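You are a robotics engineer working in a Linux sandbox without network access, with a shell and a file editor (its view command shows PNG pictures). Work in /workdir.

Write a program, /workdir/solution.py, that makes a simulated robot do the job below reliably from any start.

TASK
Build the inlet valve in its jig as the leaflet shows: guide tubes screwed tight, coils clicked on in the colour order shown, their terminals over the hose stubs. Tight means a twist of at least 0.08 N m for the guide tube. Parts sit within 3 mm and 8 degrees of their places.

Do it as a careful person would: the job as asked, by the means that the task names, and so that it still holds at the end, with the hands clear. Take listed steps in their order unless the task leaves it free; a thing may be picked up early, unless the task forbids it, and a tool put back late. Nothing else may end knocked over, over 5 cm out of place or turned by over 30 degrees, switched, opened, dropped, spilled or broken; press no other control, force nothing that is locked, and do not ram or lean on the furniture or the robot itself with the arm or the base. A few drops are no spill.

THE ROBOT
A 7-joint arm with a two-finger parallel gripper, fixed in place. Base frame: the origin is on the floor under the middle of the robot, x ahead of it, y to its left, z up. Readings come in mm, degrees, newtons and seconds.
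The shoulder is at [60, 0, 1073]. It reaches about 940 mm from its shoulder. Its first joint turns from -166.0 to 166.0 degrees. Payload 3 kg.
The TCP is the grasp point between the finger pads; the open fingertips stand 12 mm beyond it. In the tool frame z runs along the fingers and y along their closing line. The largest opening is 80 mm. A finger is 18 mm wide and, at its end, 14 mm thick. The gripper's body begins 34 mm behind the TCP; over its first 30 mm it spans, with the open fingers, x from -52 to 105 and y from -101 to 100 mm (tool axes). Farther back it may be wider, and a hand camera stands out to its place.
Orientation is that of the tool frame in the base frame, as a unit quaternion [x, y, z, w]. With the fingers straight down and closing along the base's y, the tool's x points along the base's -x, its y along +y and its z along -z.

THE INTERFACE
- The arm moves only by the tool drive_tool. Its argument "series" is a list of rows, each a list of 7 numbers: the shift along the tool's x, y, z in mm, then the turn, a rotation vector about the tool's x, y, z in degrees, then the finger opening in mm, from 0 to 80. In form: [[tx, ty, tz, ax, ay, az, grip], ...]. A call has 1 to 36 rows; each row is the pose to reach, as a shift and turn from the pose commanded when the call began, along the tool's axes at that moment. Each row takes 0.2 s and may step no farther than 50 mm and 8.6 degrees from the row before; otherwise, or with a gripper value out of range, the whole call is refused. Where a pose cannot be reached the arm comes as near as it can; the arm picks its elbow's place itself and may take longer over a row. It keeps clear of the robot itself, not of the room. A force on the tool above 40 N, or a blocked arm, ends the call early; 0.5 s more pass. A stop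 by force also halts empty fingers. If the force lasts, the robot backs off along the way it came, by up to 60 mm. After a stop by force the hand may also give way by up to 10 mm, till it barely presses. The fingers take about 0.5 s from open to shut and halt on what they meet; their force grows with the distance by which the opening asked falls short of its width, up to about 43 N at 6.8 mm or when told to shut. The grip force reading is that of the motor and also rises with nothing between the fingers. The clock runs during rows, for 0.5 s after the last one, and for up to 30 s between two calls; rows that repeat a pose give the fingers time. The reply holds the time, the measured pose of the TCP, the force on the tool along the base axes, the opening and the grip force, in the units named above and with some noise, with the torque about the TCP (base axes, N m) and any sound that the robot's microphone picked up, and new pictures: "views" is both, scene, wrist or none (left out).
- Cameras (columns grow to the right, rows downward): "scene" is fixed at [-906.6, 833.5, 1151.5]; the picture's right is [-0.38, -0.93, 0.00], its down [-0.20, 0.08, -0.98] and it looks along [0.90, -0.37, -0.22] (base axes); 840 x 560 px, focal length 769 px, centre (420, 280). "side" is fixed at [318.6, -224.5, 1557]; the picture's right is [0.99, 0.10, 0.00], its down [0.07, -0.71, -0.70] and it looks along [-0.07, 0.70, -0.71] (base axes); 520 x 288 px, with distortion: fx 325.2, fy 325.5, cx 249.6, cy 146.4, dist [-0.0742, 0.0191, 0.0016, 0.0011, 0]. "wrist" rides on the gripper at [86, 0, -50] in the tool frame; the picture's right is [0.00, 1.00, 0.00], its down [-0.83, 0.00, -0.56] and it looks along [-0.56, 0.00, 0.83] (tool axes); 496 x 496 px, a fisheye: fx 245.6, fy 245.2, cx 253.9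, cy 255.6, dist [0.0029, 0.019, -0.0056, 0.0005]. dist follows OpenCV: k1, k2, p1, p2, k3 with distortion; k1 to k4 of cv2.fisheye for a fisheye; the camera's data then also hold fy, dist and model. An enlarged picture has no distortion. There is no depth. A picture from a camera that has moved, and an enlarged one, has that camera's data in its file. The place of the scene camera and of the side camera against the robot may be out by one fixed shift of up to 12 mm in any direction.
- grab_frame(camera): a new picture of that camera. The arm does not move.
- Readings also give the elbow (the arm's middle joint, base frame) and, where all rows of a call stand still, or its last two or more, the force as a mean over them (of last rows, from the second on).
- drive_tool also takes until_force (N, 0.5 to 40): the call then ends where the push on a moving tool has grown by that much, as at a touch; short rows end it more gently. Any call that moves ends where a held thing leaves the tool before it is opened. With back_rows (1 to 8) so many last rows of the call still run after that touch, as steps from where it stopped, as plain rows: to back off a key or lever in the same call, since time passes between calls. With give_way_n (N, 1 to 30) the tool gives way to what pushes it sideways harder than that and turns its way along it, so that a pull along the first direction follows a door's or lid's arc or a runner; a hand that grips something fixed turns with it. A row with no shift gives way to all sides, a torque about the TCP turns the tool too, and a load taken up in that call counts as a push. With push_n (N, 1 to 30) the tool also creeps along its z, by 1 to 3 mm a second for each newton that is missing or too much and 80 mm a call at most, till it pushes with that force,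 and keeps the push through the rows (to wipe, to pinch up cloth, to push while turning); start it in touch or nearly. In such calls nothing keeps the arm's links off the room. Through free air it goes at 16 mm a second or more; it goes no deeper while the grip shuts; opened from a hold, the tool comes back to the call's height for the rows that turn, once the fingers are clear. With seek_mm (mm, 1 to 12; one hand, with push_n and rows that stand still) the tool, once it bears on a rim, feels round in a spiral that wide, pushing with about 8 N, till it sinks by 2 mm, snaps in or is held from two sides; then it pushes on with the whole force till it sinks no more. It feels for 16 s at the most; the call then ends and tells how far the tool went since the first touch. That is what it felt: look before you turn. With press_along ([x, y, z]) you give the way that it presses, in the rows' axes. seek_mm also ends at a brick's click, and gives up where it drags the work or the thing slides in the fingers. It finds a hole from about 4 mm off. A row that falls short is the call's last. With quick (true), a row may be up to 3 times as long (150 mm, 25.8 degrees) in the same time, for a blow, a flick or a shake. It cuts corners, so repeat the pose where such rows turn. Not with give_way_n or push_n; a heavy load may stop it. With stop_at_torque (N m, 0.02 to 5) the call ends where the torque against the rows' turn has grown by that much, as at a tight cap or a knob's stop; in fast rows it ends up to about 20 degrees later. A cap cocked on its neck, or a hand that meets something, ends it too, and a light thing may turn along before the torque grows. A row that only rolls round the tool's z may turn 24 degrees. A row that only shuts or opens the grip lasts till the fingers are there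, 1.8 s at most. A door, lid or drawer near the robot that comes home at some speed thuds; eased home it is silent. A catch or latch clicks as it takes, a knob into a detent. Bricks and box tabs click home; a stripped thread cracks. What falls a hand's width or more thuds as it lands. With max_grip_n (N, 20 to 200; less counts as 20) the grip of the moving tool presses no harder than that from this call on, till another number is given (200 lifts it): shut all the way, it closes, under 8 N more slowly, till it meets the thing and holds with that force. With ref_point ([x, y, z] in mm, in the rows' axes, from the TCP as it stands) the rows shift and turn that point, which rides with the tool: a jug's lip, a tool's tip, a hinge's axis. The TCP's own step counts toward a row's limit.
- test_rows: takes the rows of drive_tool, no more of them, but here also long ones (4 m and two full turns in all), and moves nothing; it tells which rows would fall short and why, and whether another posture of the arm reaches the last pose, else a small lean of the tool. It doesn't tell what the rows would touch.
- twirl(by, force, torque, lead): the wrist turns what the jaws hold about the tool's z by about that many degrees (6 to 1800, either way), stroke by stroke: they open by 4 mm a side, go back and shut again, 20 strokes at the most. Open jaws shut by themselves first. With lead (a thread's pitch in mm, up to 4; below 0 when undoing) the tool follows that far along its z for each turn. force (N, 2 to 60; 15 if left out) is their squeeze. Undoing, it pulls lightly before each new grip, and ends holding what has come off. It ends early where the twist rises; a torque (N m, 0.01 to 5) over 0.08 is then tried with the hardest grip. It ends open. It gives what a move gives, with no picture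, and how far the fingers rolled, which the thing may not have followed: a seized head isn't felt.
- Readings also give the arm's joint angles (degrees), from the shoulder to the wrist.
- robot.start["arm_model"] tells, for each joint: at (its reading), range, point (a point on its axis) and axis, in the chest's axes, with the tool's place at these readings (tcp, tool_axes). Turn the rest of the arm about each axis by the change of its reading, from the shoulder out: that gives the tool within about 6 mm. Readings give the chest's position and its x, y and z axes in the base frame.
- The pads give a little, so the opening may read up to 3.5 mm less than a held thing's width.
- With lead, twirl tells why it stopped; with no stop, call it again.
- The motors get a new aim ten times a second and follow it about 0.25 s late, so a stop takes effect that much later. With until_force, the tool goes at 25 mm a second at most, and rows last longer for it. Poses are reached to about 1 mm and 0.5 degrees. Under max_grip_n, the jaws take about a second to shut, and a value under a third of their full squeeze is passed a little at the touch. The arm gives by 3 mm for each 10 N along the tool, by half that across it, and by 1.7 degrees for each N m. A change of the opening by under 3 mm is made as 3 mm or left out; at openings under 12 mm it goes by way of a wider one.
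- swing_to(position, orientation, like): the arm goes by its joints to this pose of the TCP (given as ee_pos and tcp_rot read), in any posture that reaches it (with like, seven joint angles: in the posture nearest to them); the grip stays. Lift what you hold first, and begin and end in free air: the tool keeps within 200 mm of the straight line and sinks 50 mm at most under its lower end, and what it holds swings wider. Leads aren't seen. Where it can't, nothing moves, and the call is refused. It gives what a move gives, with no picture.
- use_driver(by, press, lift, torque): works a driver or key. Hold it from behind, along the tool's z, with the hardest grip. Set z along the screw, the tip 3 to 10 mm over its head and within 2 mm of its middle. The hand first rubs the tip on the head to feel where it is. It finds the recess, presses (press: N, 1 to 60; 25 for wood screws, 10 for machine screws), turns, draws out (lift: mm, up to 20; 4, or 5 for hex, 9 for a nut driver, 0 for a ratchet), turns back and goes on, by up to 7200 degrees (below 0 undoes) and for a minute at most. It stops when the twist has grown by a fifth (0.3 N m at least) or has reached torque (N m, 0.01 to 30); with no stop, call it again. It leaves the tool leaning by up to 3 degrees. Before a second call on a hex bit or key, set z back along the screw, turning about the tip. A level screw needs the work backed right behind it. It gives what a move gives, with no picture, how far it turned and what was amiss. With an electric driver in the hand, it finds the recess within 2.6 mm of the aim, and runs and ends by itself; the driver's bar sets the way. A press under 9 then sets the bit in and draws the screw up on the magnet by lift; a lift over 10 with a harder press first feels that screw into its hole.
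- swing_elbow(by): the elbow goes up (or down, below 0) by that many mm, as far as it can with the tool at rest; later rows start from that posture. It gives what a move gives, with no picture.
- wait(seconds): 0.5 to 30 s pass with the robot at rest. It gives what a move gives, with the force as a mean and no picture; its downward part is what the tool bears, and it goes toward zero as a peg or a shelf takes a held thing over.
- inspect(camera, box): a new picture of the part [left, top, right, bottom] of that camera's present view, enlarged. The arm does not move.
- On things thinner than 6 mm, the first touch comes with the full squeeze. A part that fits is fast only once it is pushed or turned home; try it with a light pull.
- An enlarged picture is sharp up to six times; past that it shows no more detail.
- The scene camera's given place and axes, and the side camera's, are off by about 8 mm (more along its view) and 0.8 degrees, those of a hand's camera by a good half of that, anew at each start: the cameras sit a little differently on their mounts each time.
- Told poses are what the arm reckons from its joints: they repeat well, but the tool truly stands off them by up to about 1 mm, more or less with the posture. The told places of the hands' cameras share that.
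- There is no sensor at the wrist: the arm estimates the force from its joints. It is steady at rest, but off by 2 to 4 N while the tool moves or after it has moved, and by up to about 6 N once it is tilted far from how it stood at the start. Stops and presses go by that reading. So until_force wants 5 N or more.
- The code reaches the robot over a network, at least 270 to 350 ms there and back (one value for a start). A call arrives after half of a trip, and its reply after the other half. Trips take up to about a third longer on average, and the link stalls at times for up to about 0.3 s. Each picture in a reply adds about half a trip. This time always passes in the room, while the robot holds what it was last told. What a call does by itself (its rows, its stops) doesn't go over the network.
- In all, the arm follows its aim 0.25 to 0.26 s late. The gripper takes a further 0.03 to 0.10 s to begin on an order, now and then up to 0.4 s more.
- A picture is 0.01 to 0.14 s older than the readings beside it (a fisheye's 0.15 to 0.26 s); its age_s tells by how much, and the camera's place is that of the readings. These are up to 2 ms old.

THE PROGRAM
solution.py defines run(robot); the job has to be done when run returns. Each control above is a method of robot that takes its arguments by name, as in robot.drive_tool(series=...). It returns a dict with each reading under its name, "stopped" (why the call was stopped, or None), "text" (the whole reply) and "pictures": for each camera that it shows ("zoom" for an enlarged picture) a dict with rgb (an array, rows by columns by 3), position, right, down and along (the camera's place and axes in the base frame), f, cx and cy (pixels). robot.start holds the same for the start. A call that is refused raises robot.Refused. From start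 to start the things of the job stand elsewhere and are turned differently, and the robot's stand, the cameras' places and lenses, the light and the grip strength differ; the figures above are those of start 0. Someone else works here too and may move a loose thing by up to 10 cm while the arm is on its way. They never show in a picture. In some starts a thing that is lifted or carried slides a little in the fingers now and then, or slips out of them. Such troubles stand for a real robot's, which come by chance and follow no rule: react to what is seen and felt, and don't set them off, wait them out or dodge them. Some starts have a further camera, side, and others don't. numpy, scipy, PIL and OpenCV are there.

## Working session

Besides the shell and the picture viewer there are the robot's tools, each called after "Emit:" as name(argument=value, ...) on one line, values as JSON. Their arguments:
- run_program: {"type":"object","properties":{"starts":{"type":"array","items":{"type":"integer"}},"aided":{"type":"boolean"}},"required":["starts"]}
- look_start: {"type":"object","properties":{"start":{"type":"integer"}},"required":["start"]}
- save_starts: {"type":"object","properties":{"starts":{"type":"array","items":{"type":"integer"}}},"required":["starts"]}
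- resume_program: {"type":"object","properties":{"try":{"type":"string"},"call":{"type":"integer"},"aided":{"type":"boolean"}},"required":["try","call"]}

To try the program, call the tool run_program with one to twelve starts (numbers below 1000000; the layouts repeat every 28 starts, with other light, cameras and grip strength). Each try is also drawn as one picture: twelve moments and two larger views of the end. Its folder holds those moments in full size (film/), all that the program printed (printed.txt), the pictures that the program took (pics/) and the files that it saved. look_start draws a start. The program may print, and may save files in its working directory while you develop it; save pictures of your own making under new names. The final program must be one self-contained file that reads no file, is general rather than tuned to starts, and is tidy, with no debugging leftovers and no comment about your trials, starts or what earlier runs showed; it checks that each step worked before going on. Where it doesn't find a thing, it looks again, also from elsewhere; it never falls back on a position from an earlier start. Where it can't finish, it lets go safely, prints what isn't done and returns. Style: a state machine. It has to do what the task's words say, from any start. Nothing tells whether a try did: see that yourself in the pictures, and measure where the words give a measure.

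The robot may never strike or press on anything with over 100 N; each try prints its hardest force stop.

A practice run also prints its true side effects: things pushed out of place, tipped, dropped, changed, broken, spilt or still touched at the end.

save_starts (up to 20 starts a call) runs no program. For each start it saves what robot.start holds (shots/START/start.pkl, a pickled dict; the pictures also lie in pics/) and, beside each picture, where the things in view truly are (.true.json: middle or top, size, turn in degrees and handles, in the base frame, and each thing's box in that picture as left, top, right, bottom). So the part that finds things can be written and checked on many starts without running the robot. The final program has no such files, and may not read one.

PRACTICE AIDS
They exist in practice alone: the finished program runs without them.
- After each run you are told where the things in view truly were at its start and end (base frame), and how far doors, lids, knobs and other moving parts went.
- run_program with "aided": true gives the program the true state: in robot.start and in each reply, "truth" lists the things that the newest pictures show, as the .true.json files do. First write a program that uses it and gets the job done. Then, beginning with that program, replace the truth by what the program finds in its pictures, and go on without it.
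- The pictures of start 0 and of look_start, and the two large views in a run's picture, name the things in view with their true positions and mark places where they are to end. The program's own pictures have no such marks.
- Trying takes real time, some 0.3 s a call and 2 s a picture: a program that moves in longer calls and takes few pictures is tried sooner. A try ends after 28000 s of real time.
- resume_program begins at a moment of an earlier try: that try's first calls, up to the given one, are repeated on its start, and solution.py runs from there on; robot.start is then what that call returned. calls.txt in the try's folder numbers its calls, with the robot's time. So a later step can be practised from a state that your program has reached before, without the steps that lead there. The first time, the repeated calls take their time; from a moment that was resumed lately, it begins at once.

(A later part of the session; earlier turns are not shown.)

View /workdir/tmp/a.png

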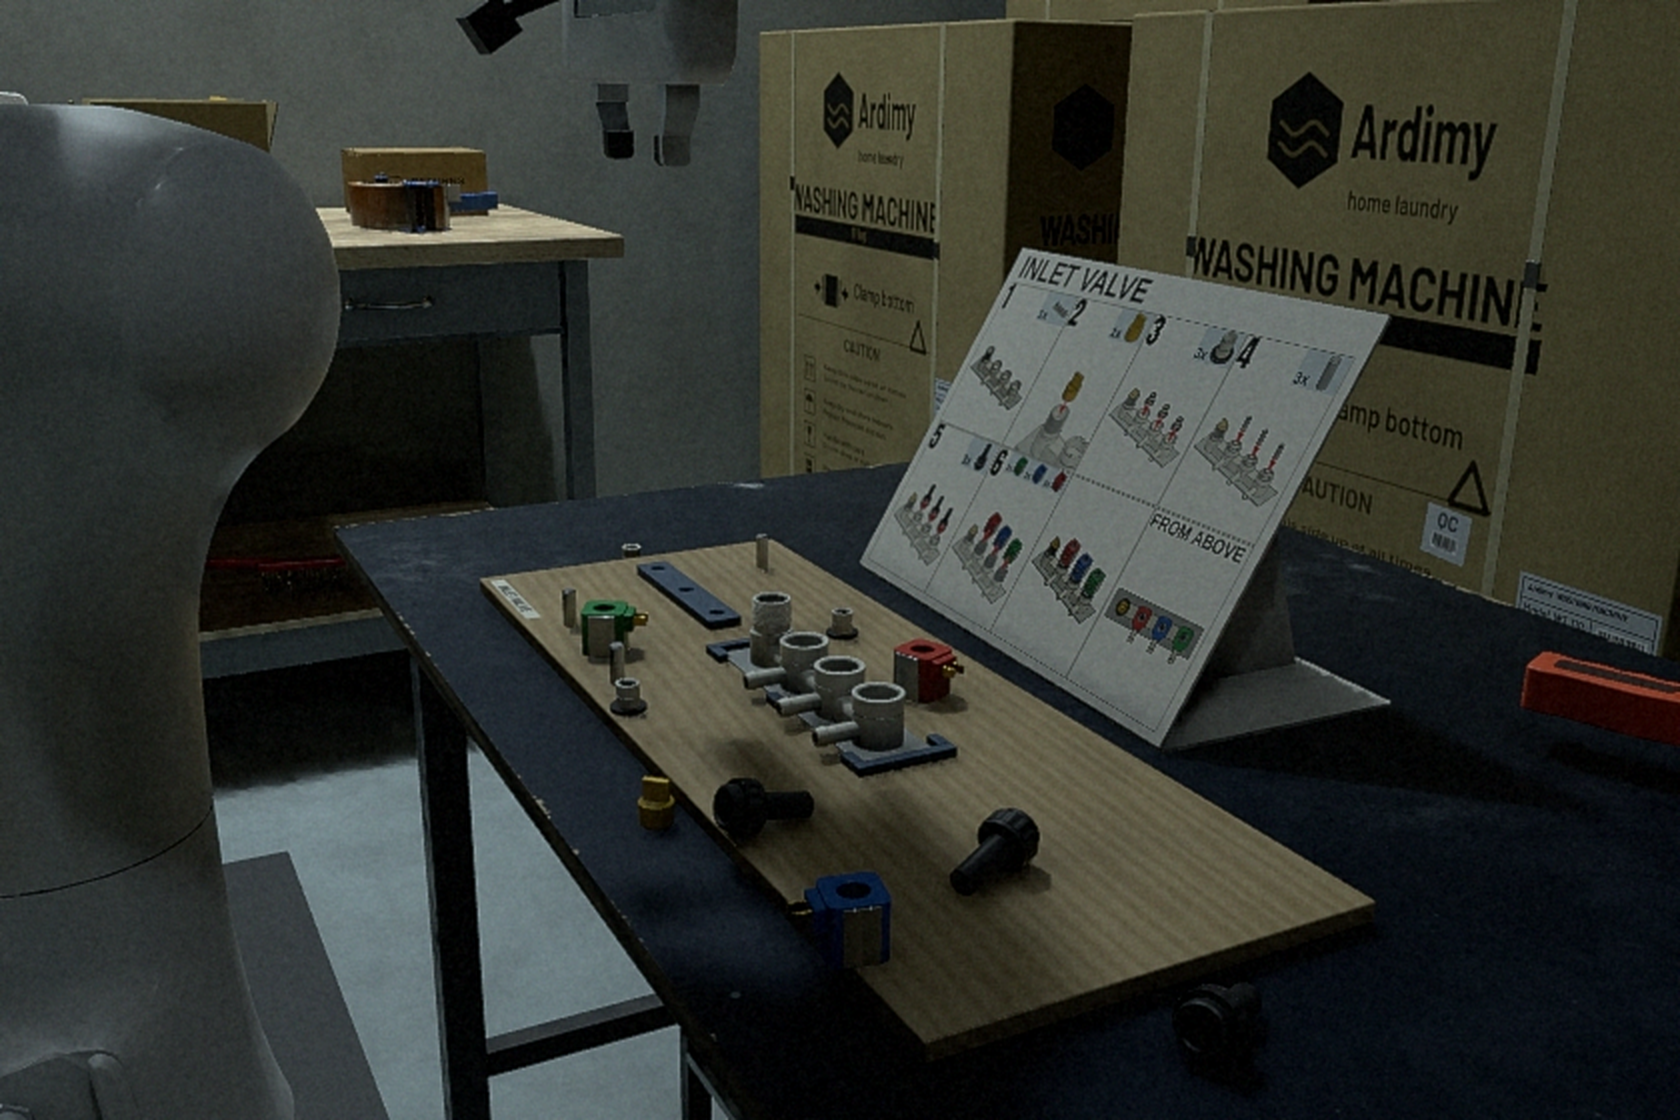

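```bash
cd /workdir; python3 -c "
from PIL import Image, ImageDraw
import json
for k in range(2):
    M=Image.new('RGB',(4*500,4*333))
    for j in range(14):
        i=k*14+j
        im=Image.open(f'shots/{i}/pics/000_scene.png').resize((500,333),Image.LANCZOS)
        ImageDraw.Draw(im).text((5,5),str(i),fill='yellow')
        M.paste(im,((j%4)*500,(j//4)*333))
    M.save(f'tmp/m{k}.png')
"
```

```text
(no output)
```

View /workdir/tmp/m0.png

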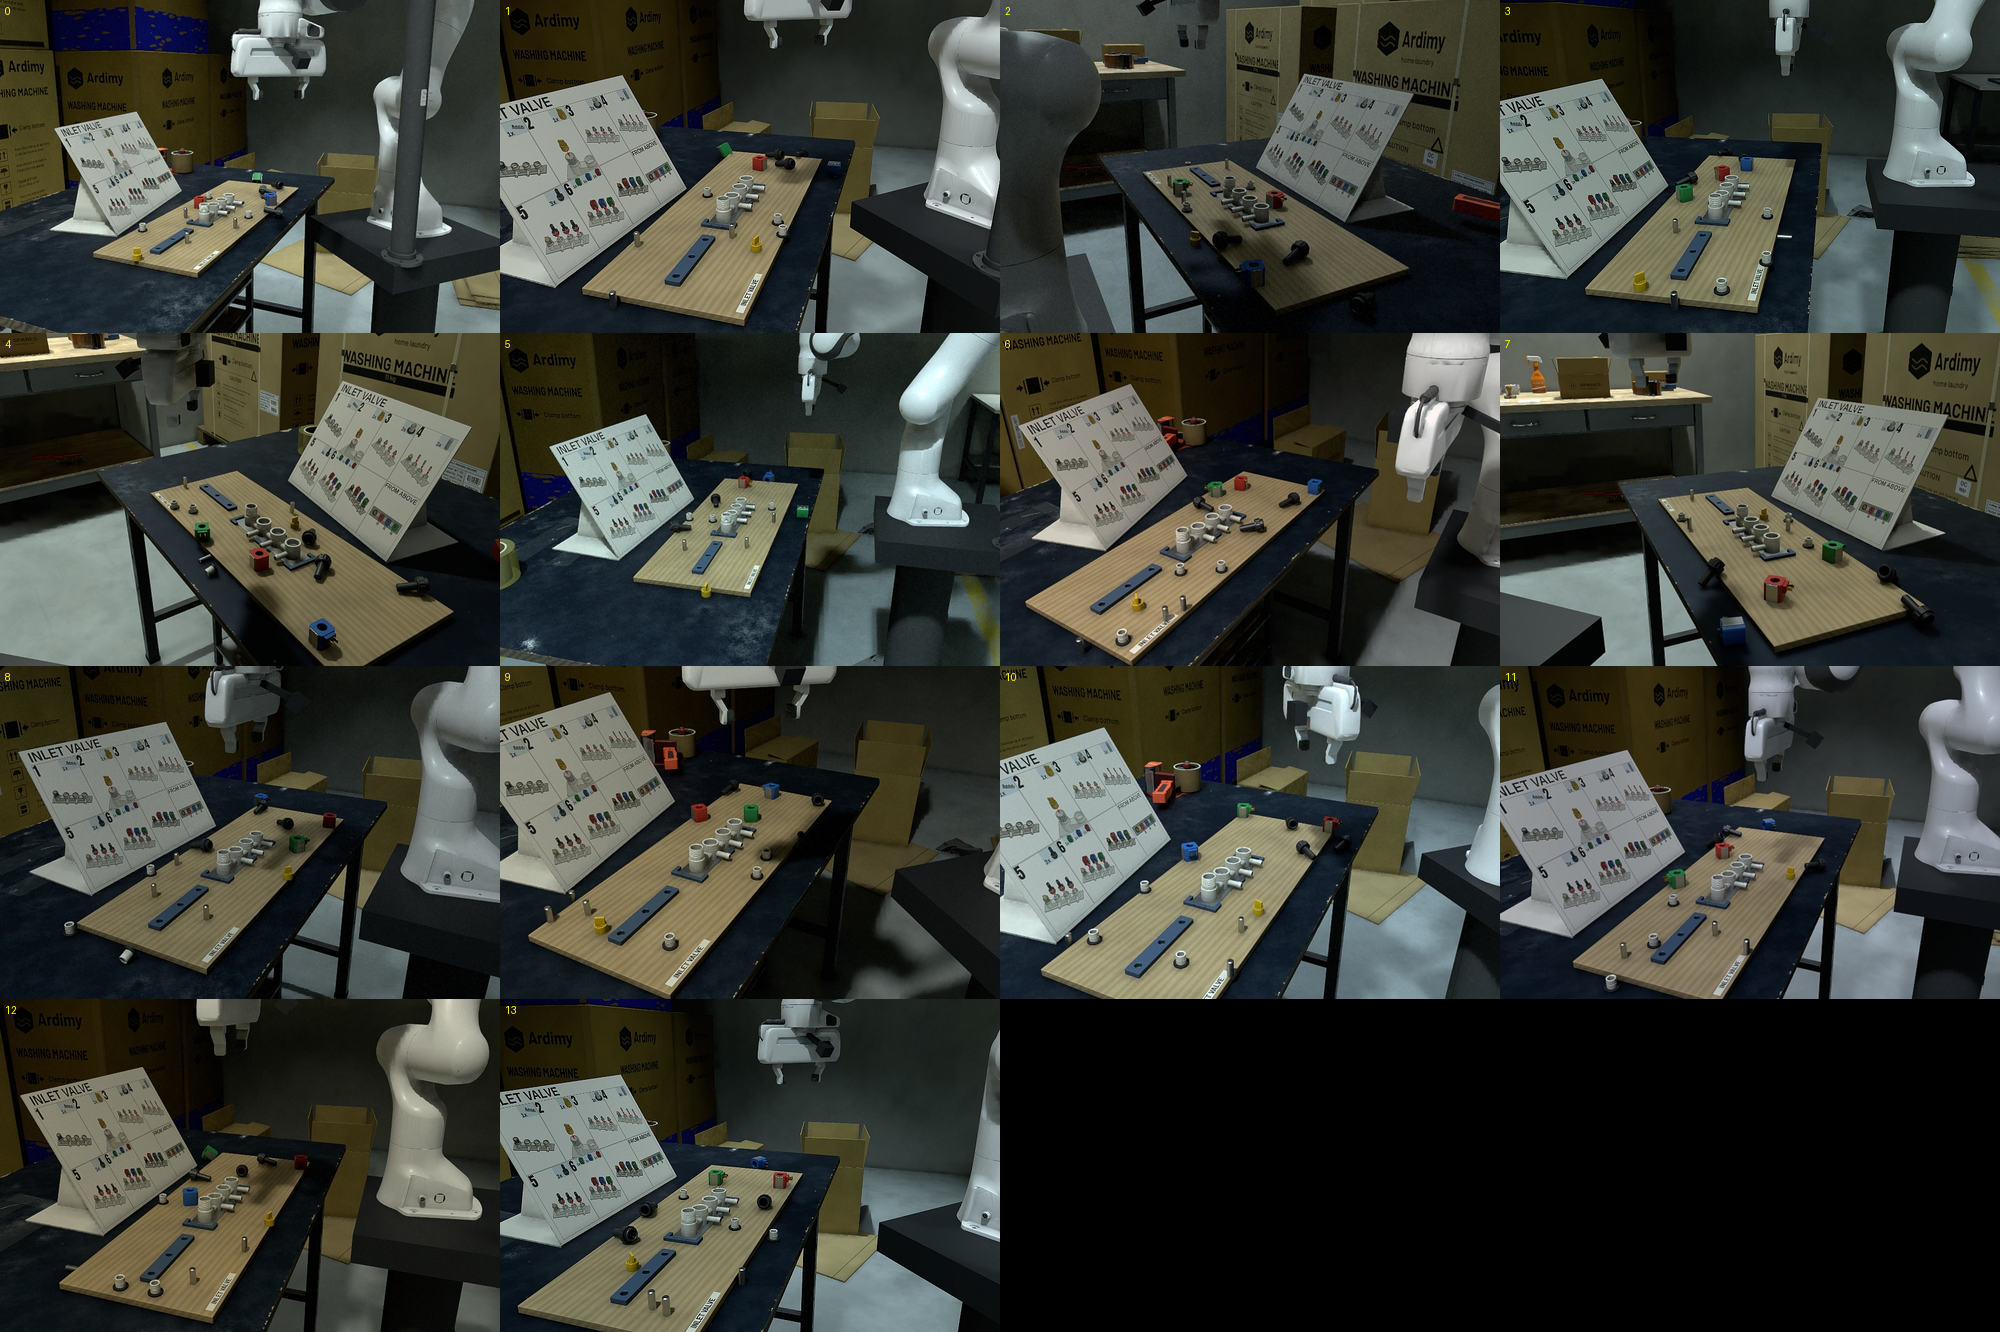

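View /workdir/tmp/m1.png

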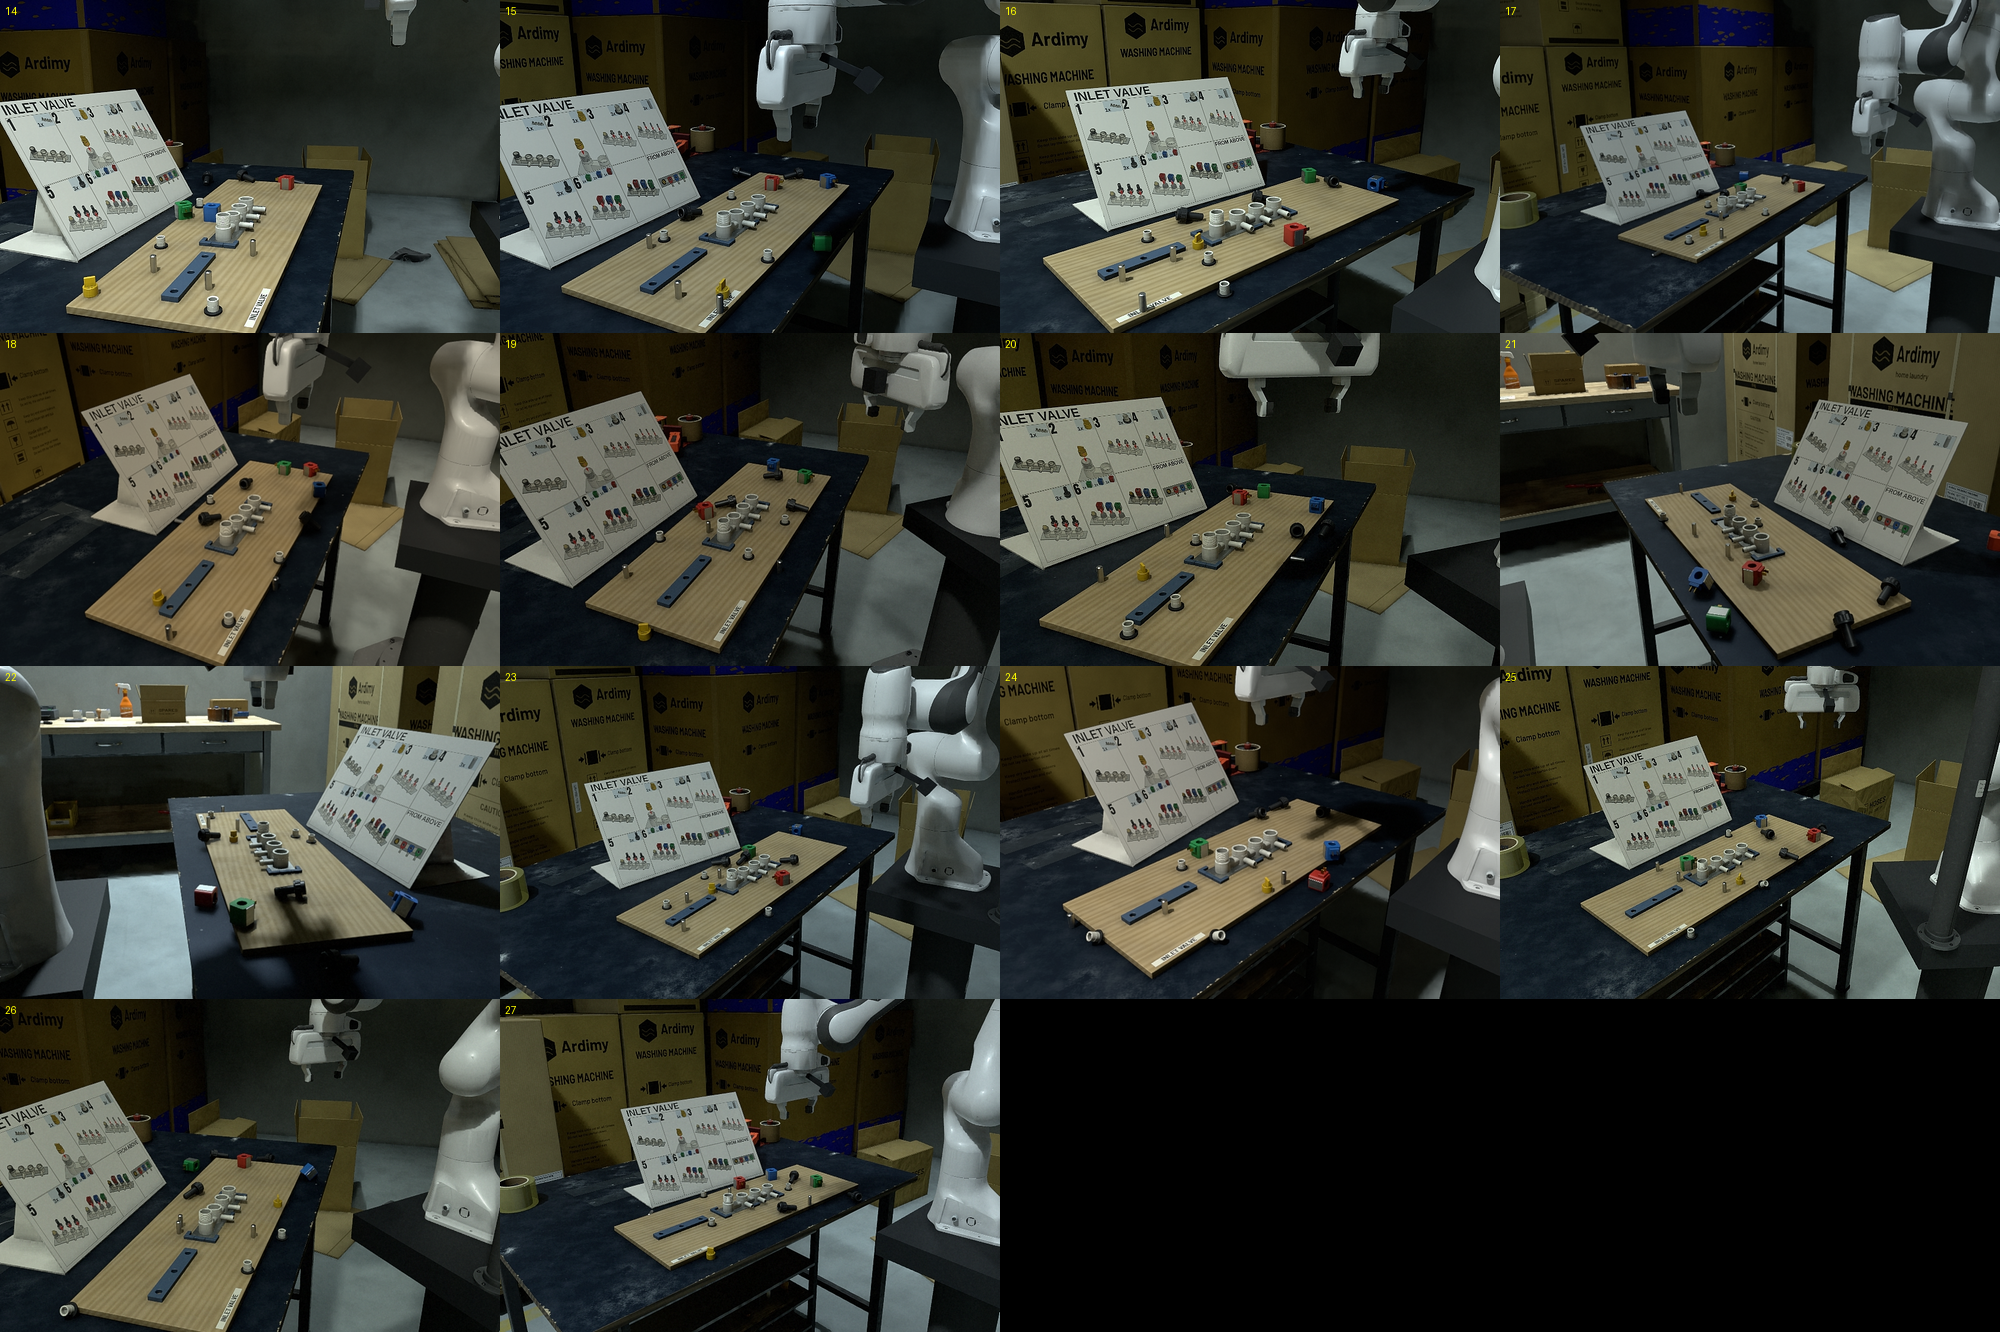

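```bash
cd /workdir; mkdir -p exp; cat > exp/base.py <<'E'
import numpy as np, cv2, pickle, time
from scipy.spatial.transform import Rotation as Rot
np.set_printoptions(precision=2,suppress=True,linewidth=160)
def rz(a): return Rot.from_euler('z',a,degrees=True).as_matrix()
def ry(a): return Rot.from_euler('y',a,degrees=True).as_matrix()
def rx(a): return Rot.from_euler('x',a,degrees=True).as_matrix()
DOWN=np.diag([-1.,1,-1])
class A:
    def __init__(s,robot):
        s.r=robot; s.take(robot.start); s.grip=80; s.log=[]
    def take(s,rep):
        s.rep=rep
        if 'ee_pos' in rep:
            s.p=np.array(rep['ee_pos'],float); s.R=Rot.from_quat(rep['tcp_rot']).as_matrix()
        return rep
    def go(s,p=None,R=None,grip=None,step=45,astep=8,hold=1,**kw):
        p=s.p if p is None else np.array(p,float); R=s.R if R is None else R
        if grip is not None: s.grip=grip
        while True:
            d=s.R.T@(p-s.p); w=Rot.from_matrix(s.R.T@R).as_rotvec(degrees=True)
            n=max(1,int(np.ceil(max(np.linalg.norm(d)/step,np.linalg.norm(w)/astep))))
            m=min(n,34)
            rows=[list(d*k/n)+list(w*k/n)+[s.grip] for k in range(1,m+1)]
            rows+= [rows[-1]]*hold
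            rep=s.take(s.r.drive_tool(series=[[float(v) for v in r] for r in rows],**kw))
            if m==n or rep['stopped']: break
        print('go',p,'->',s.p,'rot err',np.degrees(Rot.from_matrix(s.R.T@R).magnitude()).round(2),rep['stopped'],'q',rep['joint angles'],'F',rep['ft_force'],'open',rep['opening'],'t',rep['t'])
        return rep
    def pic(s,cam='wrist',box=None,tag=''):
        rep=s.r.grab_frame(camera=cam) if box is None else s.r.inspect(camera=cam,box=[float(b) for b in box])
        pic=list(rep['pictures'].values())[0]
        s.log.append(dict(tag=tag,cam=cam,box=box,pic=pic,p=s.p,R=s.R,truth=rep.get('truth'),text=rep['text']))
        return pic
    def save(s): pickle.dump(s.log,open('log.pkl','wb'))
def project(pic,X):
    X=np.atleast_2d(X)-pic['position']; M=np.array([pic['right'],pic['down'],pic['along']]); c=X@M.T
    if pic.get('model')=='fisheye':
        r=np.hypot(c[:,0],c[:,1]); th=np.arctan2(r,c[:,2]); k=pic['dist']
        td=th*(1+k[0]*th**2+k[1]*th**4+k[2]*th**6+k[3]*th**8); sc=td/np.maximum(r,1e-9)
        return np.c_[pic['f']*c[:,0]*sc+pic['cx'],pic['fy']*c[:,1]*sc+pic['cy']]
    return np.c_[pic['f']*c[:,0]/c[:,2]+pic['cx'],pic.get('fy',pic['f'])*c[:,1]/c[:,2]+pic['cy']]
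CAM=np.array([86.,0,-50]); ALONG=np.array([-0.5619,0,0.8272])
def look_pose(target,dist,yaw,pitch):
    """camera axis through target; pitch 0 = camera straight down; tool vertical at pitch 34.2"""
    R=rz(yaw)@ry(34.2-pitch)@DOWN
    cam=np.array(target)-dist*(R@ALONG)
    return cam-R@CAM,R
E
cat > exp/e1.py <<'E'
def run(robot):
    a=A(robot); t0=time.time()
    print(robot.start.keys()); print([m for m in dir(robot) if not m.startswith('_')])
    def zoom(X,half,tag):
        w=a.wide; 
        M=a.R.T
        uv=project(w,X)[0]
        p=a.pic('wrist',[uv[0]-half,uv[1]-half,uv[0]+half,uv[1]+half],tag)
        print(tag,{k:(v if k!='rgb' else v.shape) for k,v in p.items()},time.time()-t0)
    body=np.array([491,250,778.])
    a.go(*look_pose([768,317,873],300,0,62)); a.wide=a.pic(tag='leaf')
    print(a.log[-1]['text'])
    zoom([768,317,873],150,'leaf0')
    for dy in (105,-105):
        for dz in (60,-60):
            zoom([750+dz*.5,317+dy,873+dz],65,'leaf')
    print(a.log[-1]['text'])
    a.go(*look_pose(body,400,0,0)); a.wide=a.pic(tag='top')
    zoom(body,80,'top1'); zoom(body,41,'top2')
    a.go(*look_pose(body,220,0,34.2)); a.wide=a.pic(tag='obl')
    zoom(body,130,'obl1')
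    for dy in (-60,0,60): zoom(body+[9,dy,0],45,'obl2')
    a.pic('scene'); a.pic('side')
    a.save()
E
cat exp/base.py exp/e1.py > solution.py
```

```text
(no output)
```

Emit:
run_program(starts=[2], aided=true)

```text
start 2: the program ran to its end; ended at 16 s after 19 calls; force stops 0; side effects: none; picture: runs/003_start2/film.png
truly, at the start (base frame, mm): diaphragm middle [383.0, 291.0, 764.0], turned 121.0 degrees; plunger middle [587.0, 528.0, 768.0], turned -57.0 degrees; diaphragm middle [570.0, 354.0, 764.0], turned -148.0 degrees; plunger middle [400.0, 460.0, 768.0], turned 97.0 degrees; diaphragm middle [505.0, 615.0, 750.0], turned 86.0 degrees; plunger middle [392.0, 336.0, 768.0], turned 2.0 degrees; inlet strainer middle [352.0, 162.0, 753.0], turned -42.0 degrees; guide tube middle [471.0, 5.0, 767.0], turned -158.0 degrees; red coil middle [569.0, 227.0, 769.0], turned 21.0 degrees; guide tube middle [498.0, -139.0, 753.0], turned -167.0 degrees; blue coil middle [370.0, -21.0, 769.0], turned -103.0 degrees; guide tube middle [393.0, 105.0, 767.0], turned 5.0 degrees; green coil middle [414.0, 398.0, 769.0], turned 62.0 degrees; inlet valve body middle [491.0, 250.0, 778.0], turned -90.0 degrees; inlet valve board middle [500.0, 250.0, 751.0], turned -90.0 degrees; inlet valve leaflet middle [768.0, 317.0, 873.0], turned -92.0 degrees
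truly, at the end (base frame, mm): diaphragm middle [383.0, 291.0, 764.0], turned 121.0 degrees; plunger middle [587.0, 528.0, 768.0], turned -57.0 degrees; diaphragm middle [570.0, 354.0, 764.0], turned -148.0 degrees; plunger middle [400.0, 460.0, 768.0], turned 97.0 degrees; diaphragm middle [505.0, 615.0, 750.0], turned 86.0 degrees; plunger middle [392.0, 336.0, 768.0], turned 2.0 degrees; inlet strainer middle [352.0, 162.0, 753.0], turned -42.0 degrees; guide tube middle [471.0, 5.0, 767.0], turned -158.0 degrees; red coil middle [569.0, 227.0, 769.0], turned 21.0 degrees; guide tube middle [498.0, -139.0, 753.0], turned -167.0 degrees; blue coil middle [370.0, -21.0, 769.0], turned -103.0 degrees; guide tube middle [393.0, 105.0, 767.0], turned 5.0 degrees; green coil middle [414.0, 398.0, 769.0], turned 62.0 degrees; inlet valve body middle [491.0, 250.0, 778.0], turned -90.0 degrees; inlet valve board middle [500.0, 250.0, 751.0], turned -90.0 degrees; inlet valve leaflet middle [768.0, 317.0, 873.0], turned -92.0 degrees
ong': array([ 0.88, -0.  , -0.47]), 'f': 713.8, 'cx': -59.7, 'cy': 475.4, 'age_s': 0.159, 'rgb': (496, 496, 3)} 2.461836099624634
leaf {'position': array([ 503.2,  316.7, 1015. ]), 'right': array([0., 1., 0.]), 'down': array([ 0.47, -0.  ,  0.88]), 'along': array([ 0.88, -0.  , -0.47]), 'f': 731.9, 'cx': 556.4, 'cy': 67.2, 'age_s': 0.176, 'rgb': (496, 496, 3)} 2.839285135269165
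leaf {'position': array([ 503.2,  316.7, 1015. ]), 'right': array([0., 1., 0.]), 'down': array([ 0.47, -0.  ,  0.88]), 'along': array([ 0.88, -0.  , -0.47]), 'f': 718.7, 'cx': 551.2, 'cy': 474.1, 'age_s': 0.177, 'rgb': (496, 496, 3)} 3.1984291076660156
2.93 times; it has an f, cx and cy of its own
go [ 534.11  250.   1088.31] -> [ 534.3  250.7 1089.3] rot err 0.43 None q [23.1, 18.1, -0.5, 90.1, 12.6, 103.7, 21.7] F [0.5, 2.6, -0.6] open 80.0 t 8.1
top1 {'position': array([ 492.1,  250.3, 1179.6]), 'right': array([-0.01,  1.  , -0.01]), 'down': array([1.  , 0.01, 0.  ]), 'along': array([ 0.  , -0.01, -1.  ]), 'f': 705.8, 'cx': 243.4, 'cy': 251.8, 'age_s': 0.157, 'rgb': (496, 496, 3)} 4.745974779129028
top2 {'position': array([ 492. ,  250.3, 1179.7]), 'right': array([-0.01,  1.  , -0.01]), 'down': array([1.  , 0.01, 0.  ]), 'along': array([ 0.  , -0.01, -1.  ]), 'f': 1454.8, 'cx': 239.9, 'cy': 255.0, 'age_s': 0.168, 'rgb': (496, 496, 3)} 5.134068727493286
go [453.38 250.   909.98] -> [453.3 249.9 909.6] rot err 0.16 None q [29.2, 1.8, 3.2, 143.7, -0.4, 34.5, 32.8] F [-0.6, -0.1, -0.4] open 80.0 t 11.9
obl1 {'position': array([367.9, 249.5, 960.5]), 'right': array([ 0.,  1., -0.]), 'down': array([0.83, 0.  , 0.56]), 'along': array([ 0.56, -0.  , -0.83]), 'f': 379.6, 'cx': 244.6, 'cy': 251.4, 'age_s': 0.151, 'rgb': (496, 496, 3)} 6.481091737747192
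obl2 {'position': array([367.9, 249.5, 960.5]), 'right': array([ 0.,  1., -0.]), 'down': array([0.83, 0.  , 0.56]), 'along': array([ 0.56, -0.  , -0.83]), 'f': 1229.6, 'cx': 584.1, 'cy': 212.3, 'age_s': 0.151, 'rgb': (496, 496, 3)} 6.886127233505249
obl2 {'position': array([367.9, 249.5, 960.5]), 'right': array([ 0.,  1., -0.]), 'down': array([0.83, 0.  , 0.56]), 'along': array([ 0.56, -0.  , -0.83]), 'f': 1318.0, 'cx': 239.9, 'cy': 210.8, 'age_s': 0.165, 'rgb': (496, 496, 3)} 7.278867721557617
obl2 {'position': array([367.9, 249.5, 960.5]), 'right': array([ 0.,  1., -0.]), 'down': array([0.83, 0.  , 0.56]), 'along': array([ 0.56, -0.  , -0.83]), 'f': 1221.7, 'cx': -101.3, 'cy': 211.9, 'age_s': 0.162, 'rgb': (496, 496, 3)} 7.690528631210327
```

```bash
cd /workdir; ls -R runs/003_start2 | head -60; head -c 2500 runs/003_start2/printed.txt; cat > tools/mont.py <<'E'
import sys
from PIL import Image, ImageDraw
out,cols,size=sys.argv[1],int(sys.argv[2]),int(sys.argv[3]); fs=sys.argv[4:]
rows=(len(fs)+cols-1)//cols
M=Image.new('RGB',(cols*size,rows*size))
for j,f in enumerate(fs):
    im=Image.open(f).convert('RGB'); s=size/max(im.size); im=im.resize((int(im.size[0]*s),int(im.size[1]*s)),Image.LANCZOS)
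    ImageDraw.Draw(im).text((3,3),f.split('/')[-1],fill='yellow')
    M.paste(im,((j%cols)*size,(j//cols)*size))
M.save(out)
E
python3 tools/mont.py tmp/a.png 3 496 $(ls runs/003_start2/pics/*.png | sed -n 4,9p)
```

```text
runs/003_start2:
calls.txt
film
film.png
log.pkl
pics
printed.txt
solution.py

runs/003_start2/film:
00_0s.png
01_0s.png
02_5s.png
03_5s.png
04_5s.png
05_12s.png
06_12s.png
07_15s.png
08_15s.png
09_15s.png
10_16s.png
11_16s.png

runs/003_start2/pics:
000_scene.json
000_scene.png
000_side.json
000_side.png
000_wrist.json
000_wrist.png
002_wrist.json
002_wrist.png
003_zoom.json
003_zoom.png
004_zoom.json
004_zoom.png
005_zoom.json
005_zoom.png
006_zoom.json
006_zoom.png
007_zoom.json
007_zoom.png
010_wrist.json
010_wrist.png
011_zoom.json
011_zoom.png
012_zoom.json
012_zoom.png
015_wrist.json
015_wrist.png
016_zoom.json
016_zoom.png
017_zoom.json
017_zoom.png
018_zoom.json
018_zoom.png
019_zoom.json
019_zoom.png
020_scene.json
020_scene.png
dict_keys(['stopped', 'text', 't', 'ee_pos', 'tcp_rot', 'ft_force', 'torque', 'opening', 'grip_force', 'joint angles', 'elbow', 'chest position', 'chest axes', 'truth', 'pictures', 'arm_model'])
['Refused', 'start']
go [ 602.54  317.   1009.78] -> [ 602.   316.8 1009.5] rot err 0.29 None q [35.3, 9.5, -4.4, 123.4, -30.7, 26.3, 56.5] F [-3.1, -1.7, -1.4] open 80.0 t 1.9
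taken
leaf0 {'position': array([ 503.2,  316.7, 1015. ]), 'right': array([0., 1., 0.]), 'down': array([ 0.47, -0.  ,  0.88]), 'along': array([ 0.88, -0.  , -0.47]), 'f': 303.7, 'cx': 245.8, 'cy': 248.5, 'age_s': 0.165, 'rgb': (496, 496, 3)} 1.6633493900299072
leaf {'position': array([ 503.2,  316.7, 1015. ]), 'right': array([0., 1., 0.]), 'down': array([ 0.47, -0.  ,  0.88]), 'along': array([ 0.88, -0.  , -0.47]), 'f': 727.4, 'cx': -66.5, 'cy': 69.3, 'age_s': 0.179, 'rgb': (496, 496, 3)} 2.0889062881469727
leaf {'position': array([ 503.2,  316.7, 1015. ]), 'right': array([0., 1., 0.]), 'down': array([ 0.47, -0.  ,  0.88]), 'along': array([ 0.88, -0.  , -0.47]), 'f': 713.8, 'cx': -59.7, 'cy': 475.4, 'age_s': 0.159, 'rgb': (496, 496, 3)} 2.461836099624634
leaf {'position': array([ 503.2,  316.7, 1015. ]), 'right': array([0., 1., 0.]), 'down': array([ 0.47, -0.  ,  0.88]), 'along': array([ 0.88, -0.  , -0.47]), 'f': 731.9, 'cx': 556.4, 'cy': 67.2, 'age_s': 0.176, 'rgb': (496, 496, 3)} 2.839285135269165
leaf {'position': array([ 503.2,  316.7, 1015. ]), 'right': array([0., 1., 0.]), 'down': array([ 0.47, -0.  ,  0.88]), 'along': array([ 0.88, -0.  , -0.47]), 'f': 718.7, 'cx': 551.2, 'cy': 474.1, 'age_s': 0.177, 'rgb': (496, 496, 3)} 3.1984291076660156
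2.93 times; it has an f, cx and cy of its own
go [ 534.11  250.   1088.31] -> [ 534.3  250.7 1089.3] rot err 0.43 None q [23.1, 18.1, -0.5, 90.1, 12.6, 103.7, 21.7] F [0.5, 2.6, -0.6] open 80.0 t 8.1
top1 {'position': array([ 492.1,  250.3, 1179.6]), 'right': array([-0.01,  1.  , -0.01]), 'down': array([1.  , 0.01, 0.  ]), 'along': array([ 0.  , -0.01, -1.  ]), 'f': 705.8, 'cx': 243.4, 'cy': 251.8, 'age_s': 0.157, 'rgb': (496, 496, 3)} 4.745974779129028
top2 {'position': array([ 492. ,  250.3, 1179.7]), 'right': array([-0.01,  1.  , -0.01]), 'down': array([1.  , 0.01, 0.  ]), 'along': array([ 0.  , -0.01, -1.  ]), 'f': 1454.8, 'cx': 239.9, 'cy': 255.0, 'age_s': 0.168, 'rgb': (496, 496, 3)} 5.134068727493286
go [453.38 250.   909.98] -> [453.3 249.9 909.6] rot err 0.16 None q [29.2, 1.8, 3.2, 143.7, -0.4, 34.5, 32.8] F [-0.6, -0.1, -0.4] open 80.0 t
```

View /workdir/tmp/a.png

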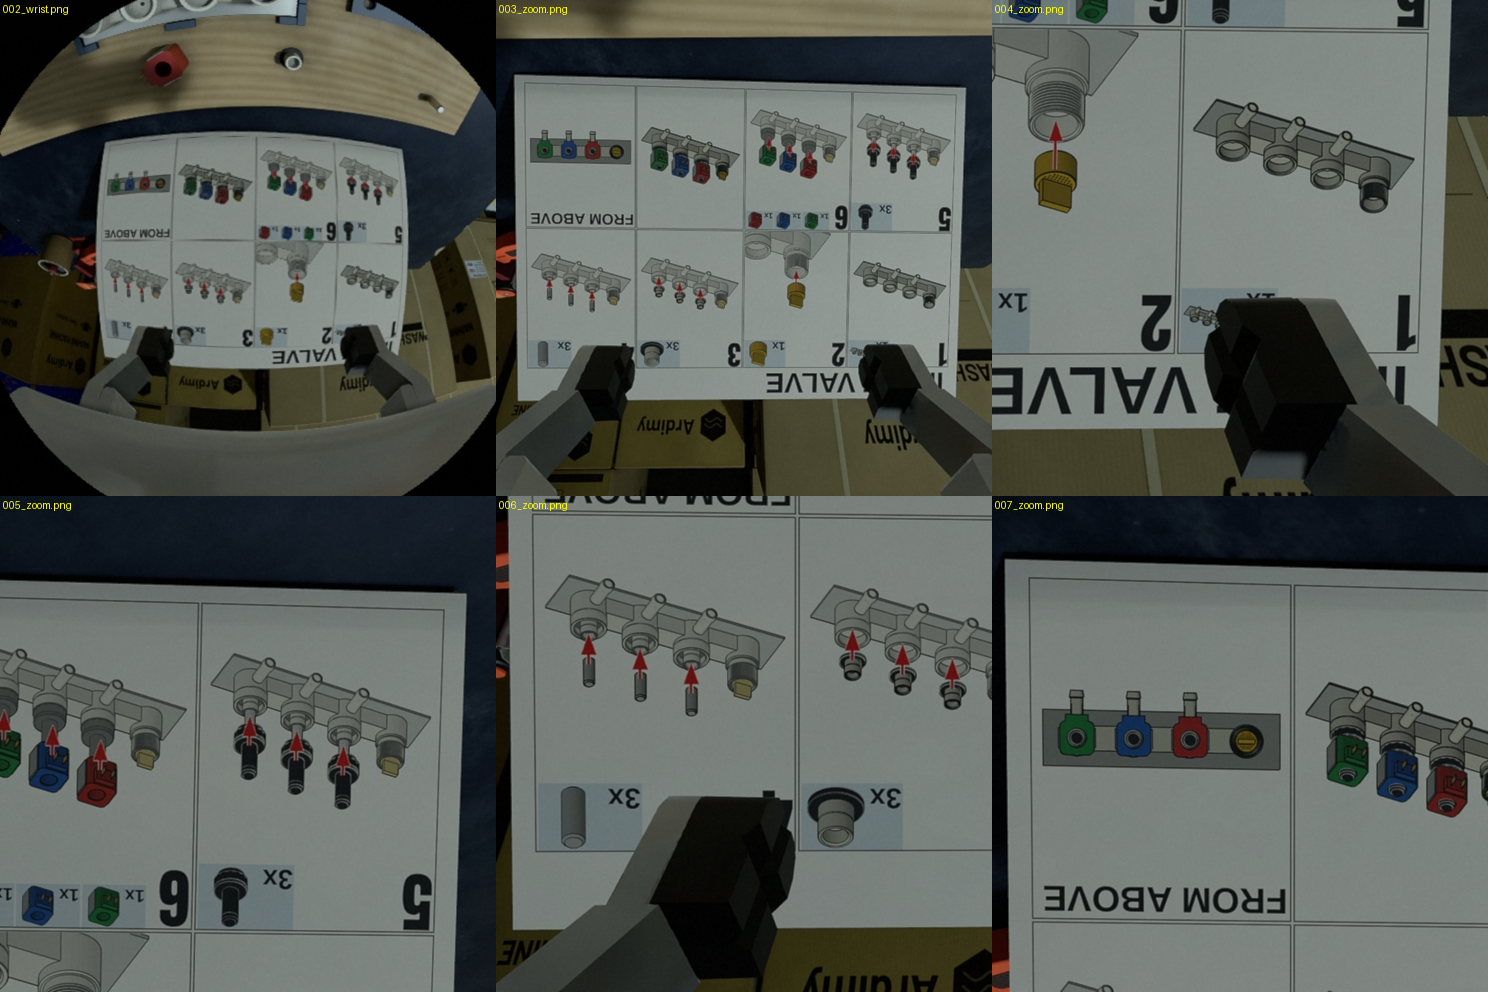

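```bash
cd /workdir; python3 tools/mont.py tmp/a.png 3 600 $(ls runs/003_start2/pics/*.png | sed -n '10p;12,13p;15,17p'); cat runs/003_start2/calls.txt | cut -c1-200
```

```text
1 1.9 s drive_tool
2 2.3 s grab_frame
3 2.9 s inspect
4 3.5 s inspect
5 4.1 s inspect
6 4.6 s inspect
7 5.2 s inspect
8 8.1 s drive_tool
9 8.4 s grab_frame
10 9.0 s inspect
11 9.6 s inspect
12 11.9 s drive_tool
13 12.3 s grab_frame
14 12.9 s inspect
15 13.5 s inspect
16 14.1 s inspect
17 14.7 s inspect
18 15.3 s grab_frame
19 15.8 s grab_frame
```

View /workdir/tmp/a.png

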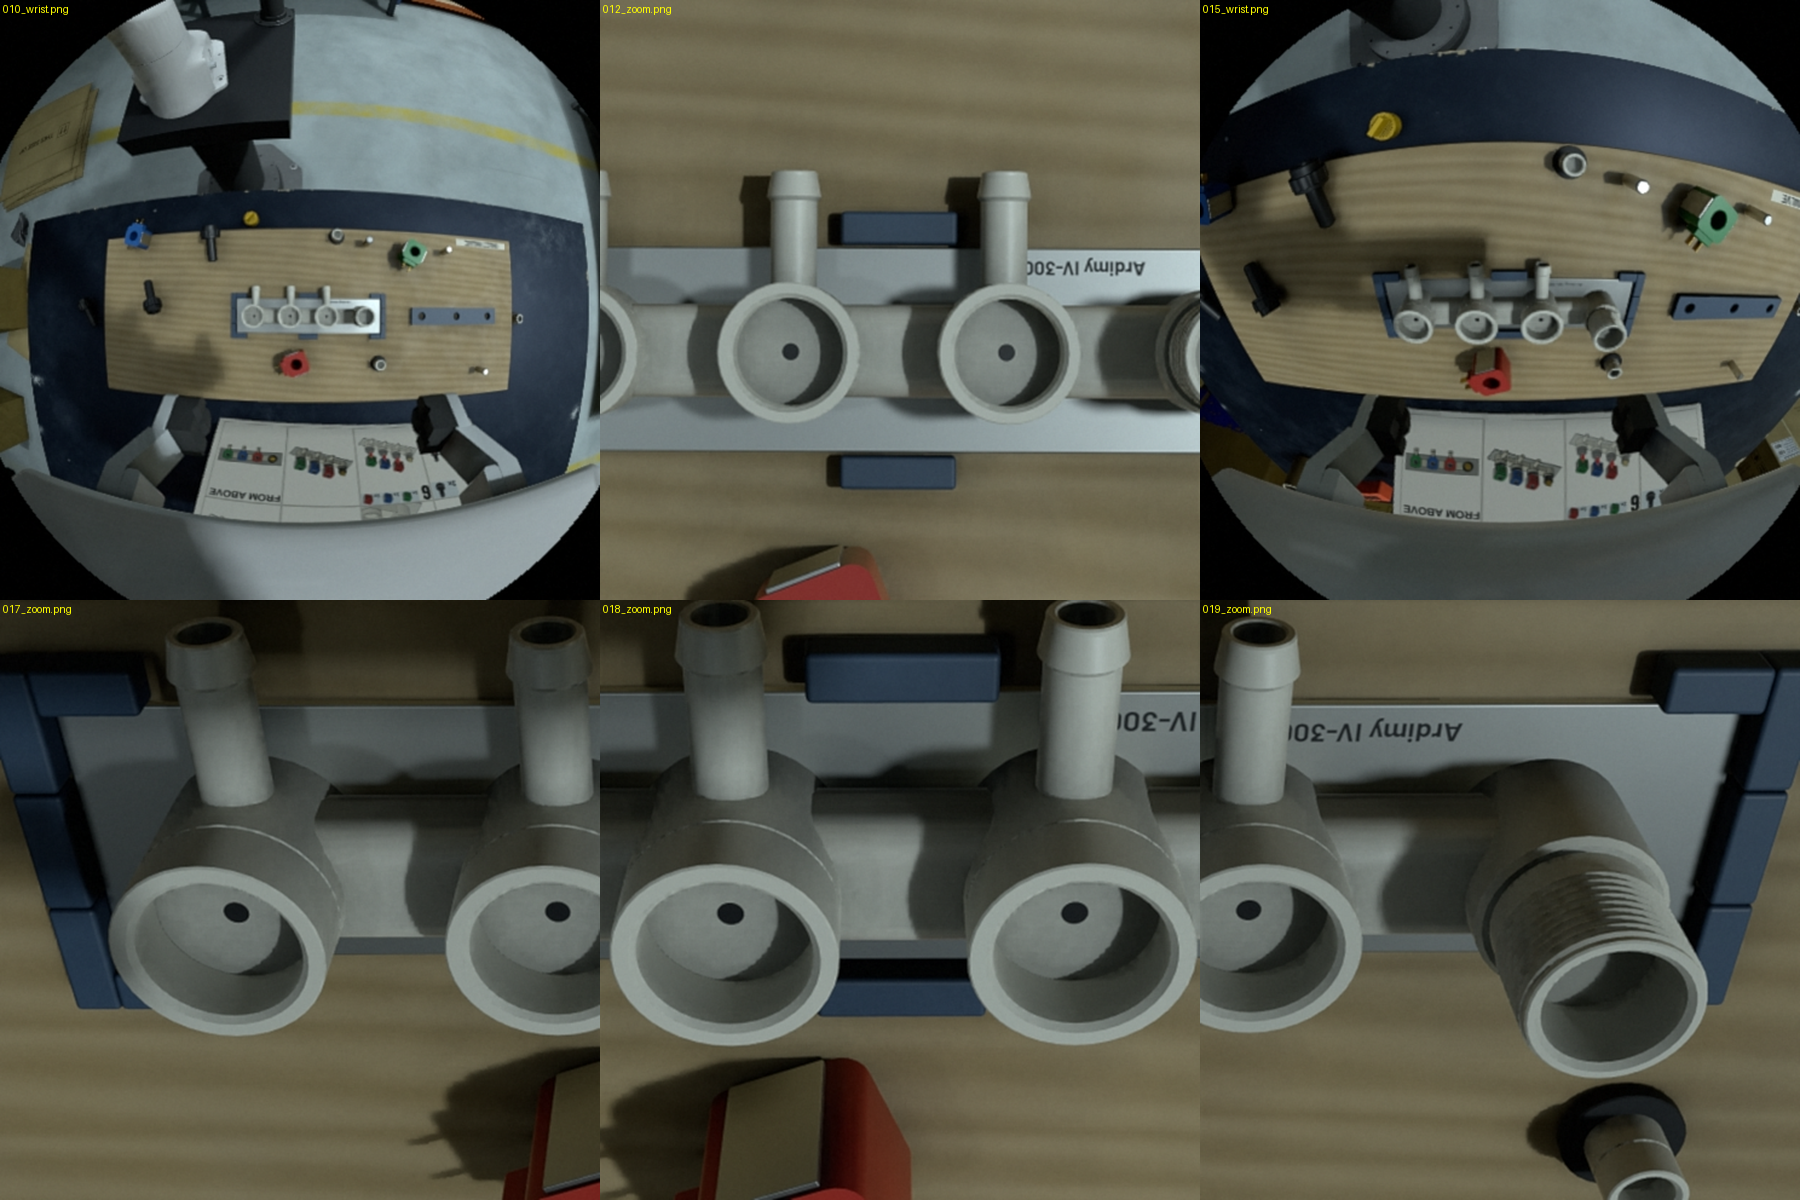

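```bash
cd /workdir; cat >> exp/base.py <<'E'
def wrist_model(a):
    R=a.R; 
    return dict(position=a.p+R@CAM,right=R@[0,1,0],down=R@[-0.8272,0,-0.5619],along=R@ALONG,f=245.6,fy=245.2,cx=253.9,cy=255.6,dist=[0.0029,0.019,-0.0056,0.0005],model='fisheye')
def zoom(a,X,half,tag):
    uv=project(wrist_model(a),X)[0]
    return a.pic('wrist',[uv[0]-half,uv[1]-half,uv[0]+half,uv[1]+half],tag)
E
cat > exp/e2.py <<'E'
def run(robot):
    a=A(robot)
    sc=robot.start['pictures']['scene']
    P=np.array([480,200,930.])
    d=P-sc['position']; az=np.degrees(np.arctan2(d[1],d[0])); print('az',az,sc['position'])
    P[2]=min(sc['position'][2]-60,1000)
    for yaw in (az-90,az,az+90):
        yaw=(yaw+180)%360-180
        a.go(P,rz(yaw)@DOWN,grip=20)
        for X,h in ((P+[0,0,70],150),(P+[0,0,20],50)):
            uv=project(sc,X)[0]; a.pic('scene',[uv[0]-h,uv[1]-h,uv[0]+h,uv[1]+h],'hand')
    a.go(P,DOWN,grip=80)
    body=np.array([500,225,775.])
    for yaw,pitch,d in ((0,34,200),(60,34,200),(120,20,220),(-60,34,200),(0,0,220),(0,55,220),(30,10,300),(-30,45,260)):
        a.go(*look_pose(body,d,yaw,pitch),hold=3)
        for dy in (-25,50): zoom(a,body+[0,dy,0],14000/d,'body')
    parts=dict(dia=[383,291,764],plu=[392,336,768],stra=[352,162,753],tube=[393,105,767],coil=[414,398,769])
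    for n,X in parts.items():
        for yaw,pitch,d in ((0,0,170),(0,40,170),(90,50,180),(-60,50,180),(45,62,200),(150,34,170)):
            a.go(*look_pose(X,d,yaw,pitch),hold=3)
            zoom(a,X,41 if n not in('tube','coil') else 50,n)
    a.save()
E
cat exp/base.py exp/e2.py > solution.py
```

```text
(no output)
```

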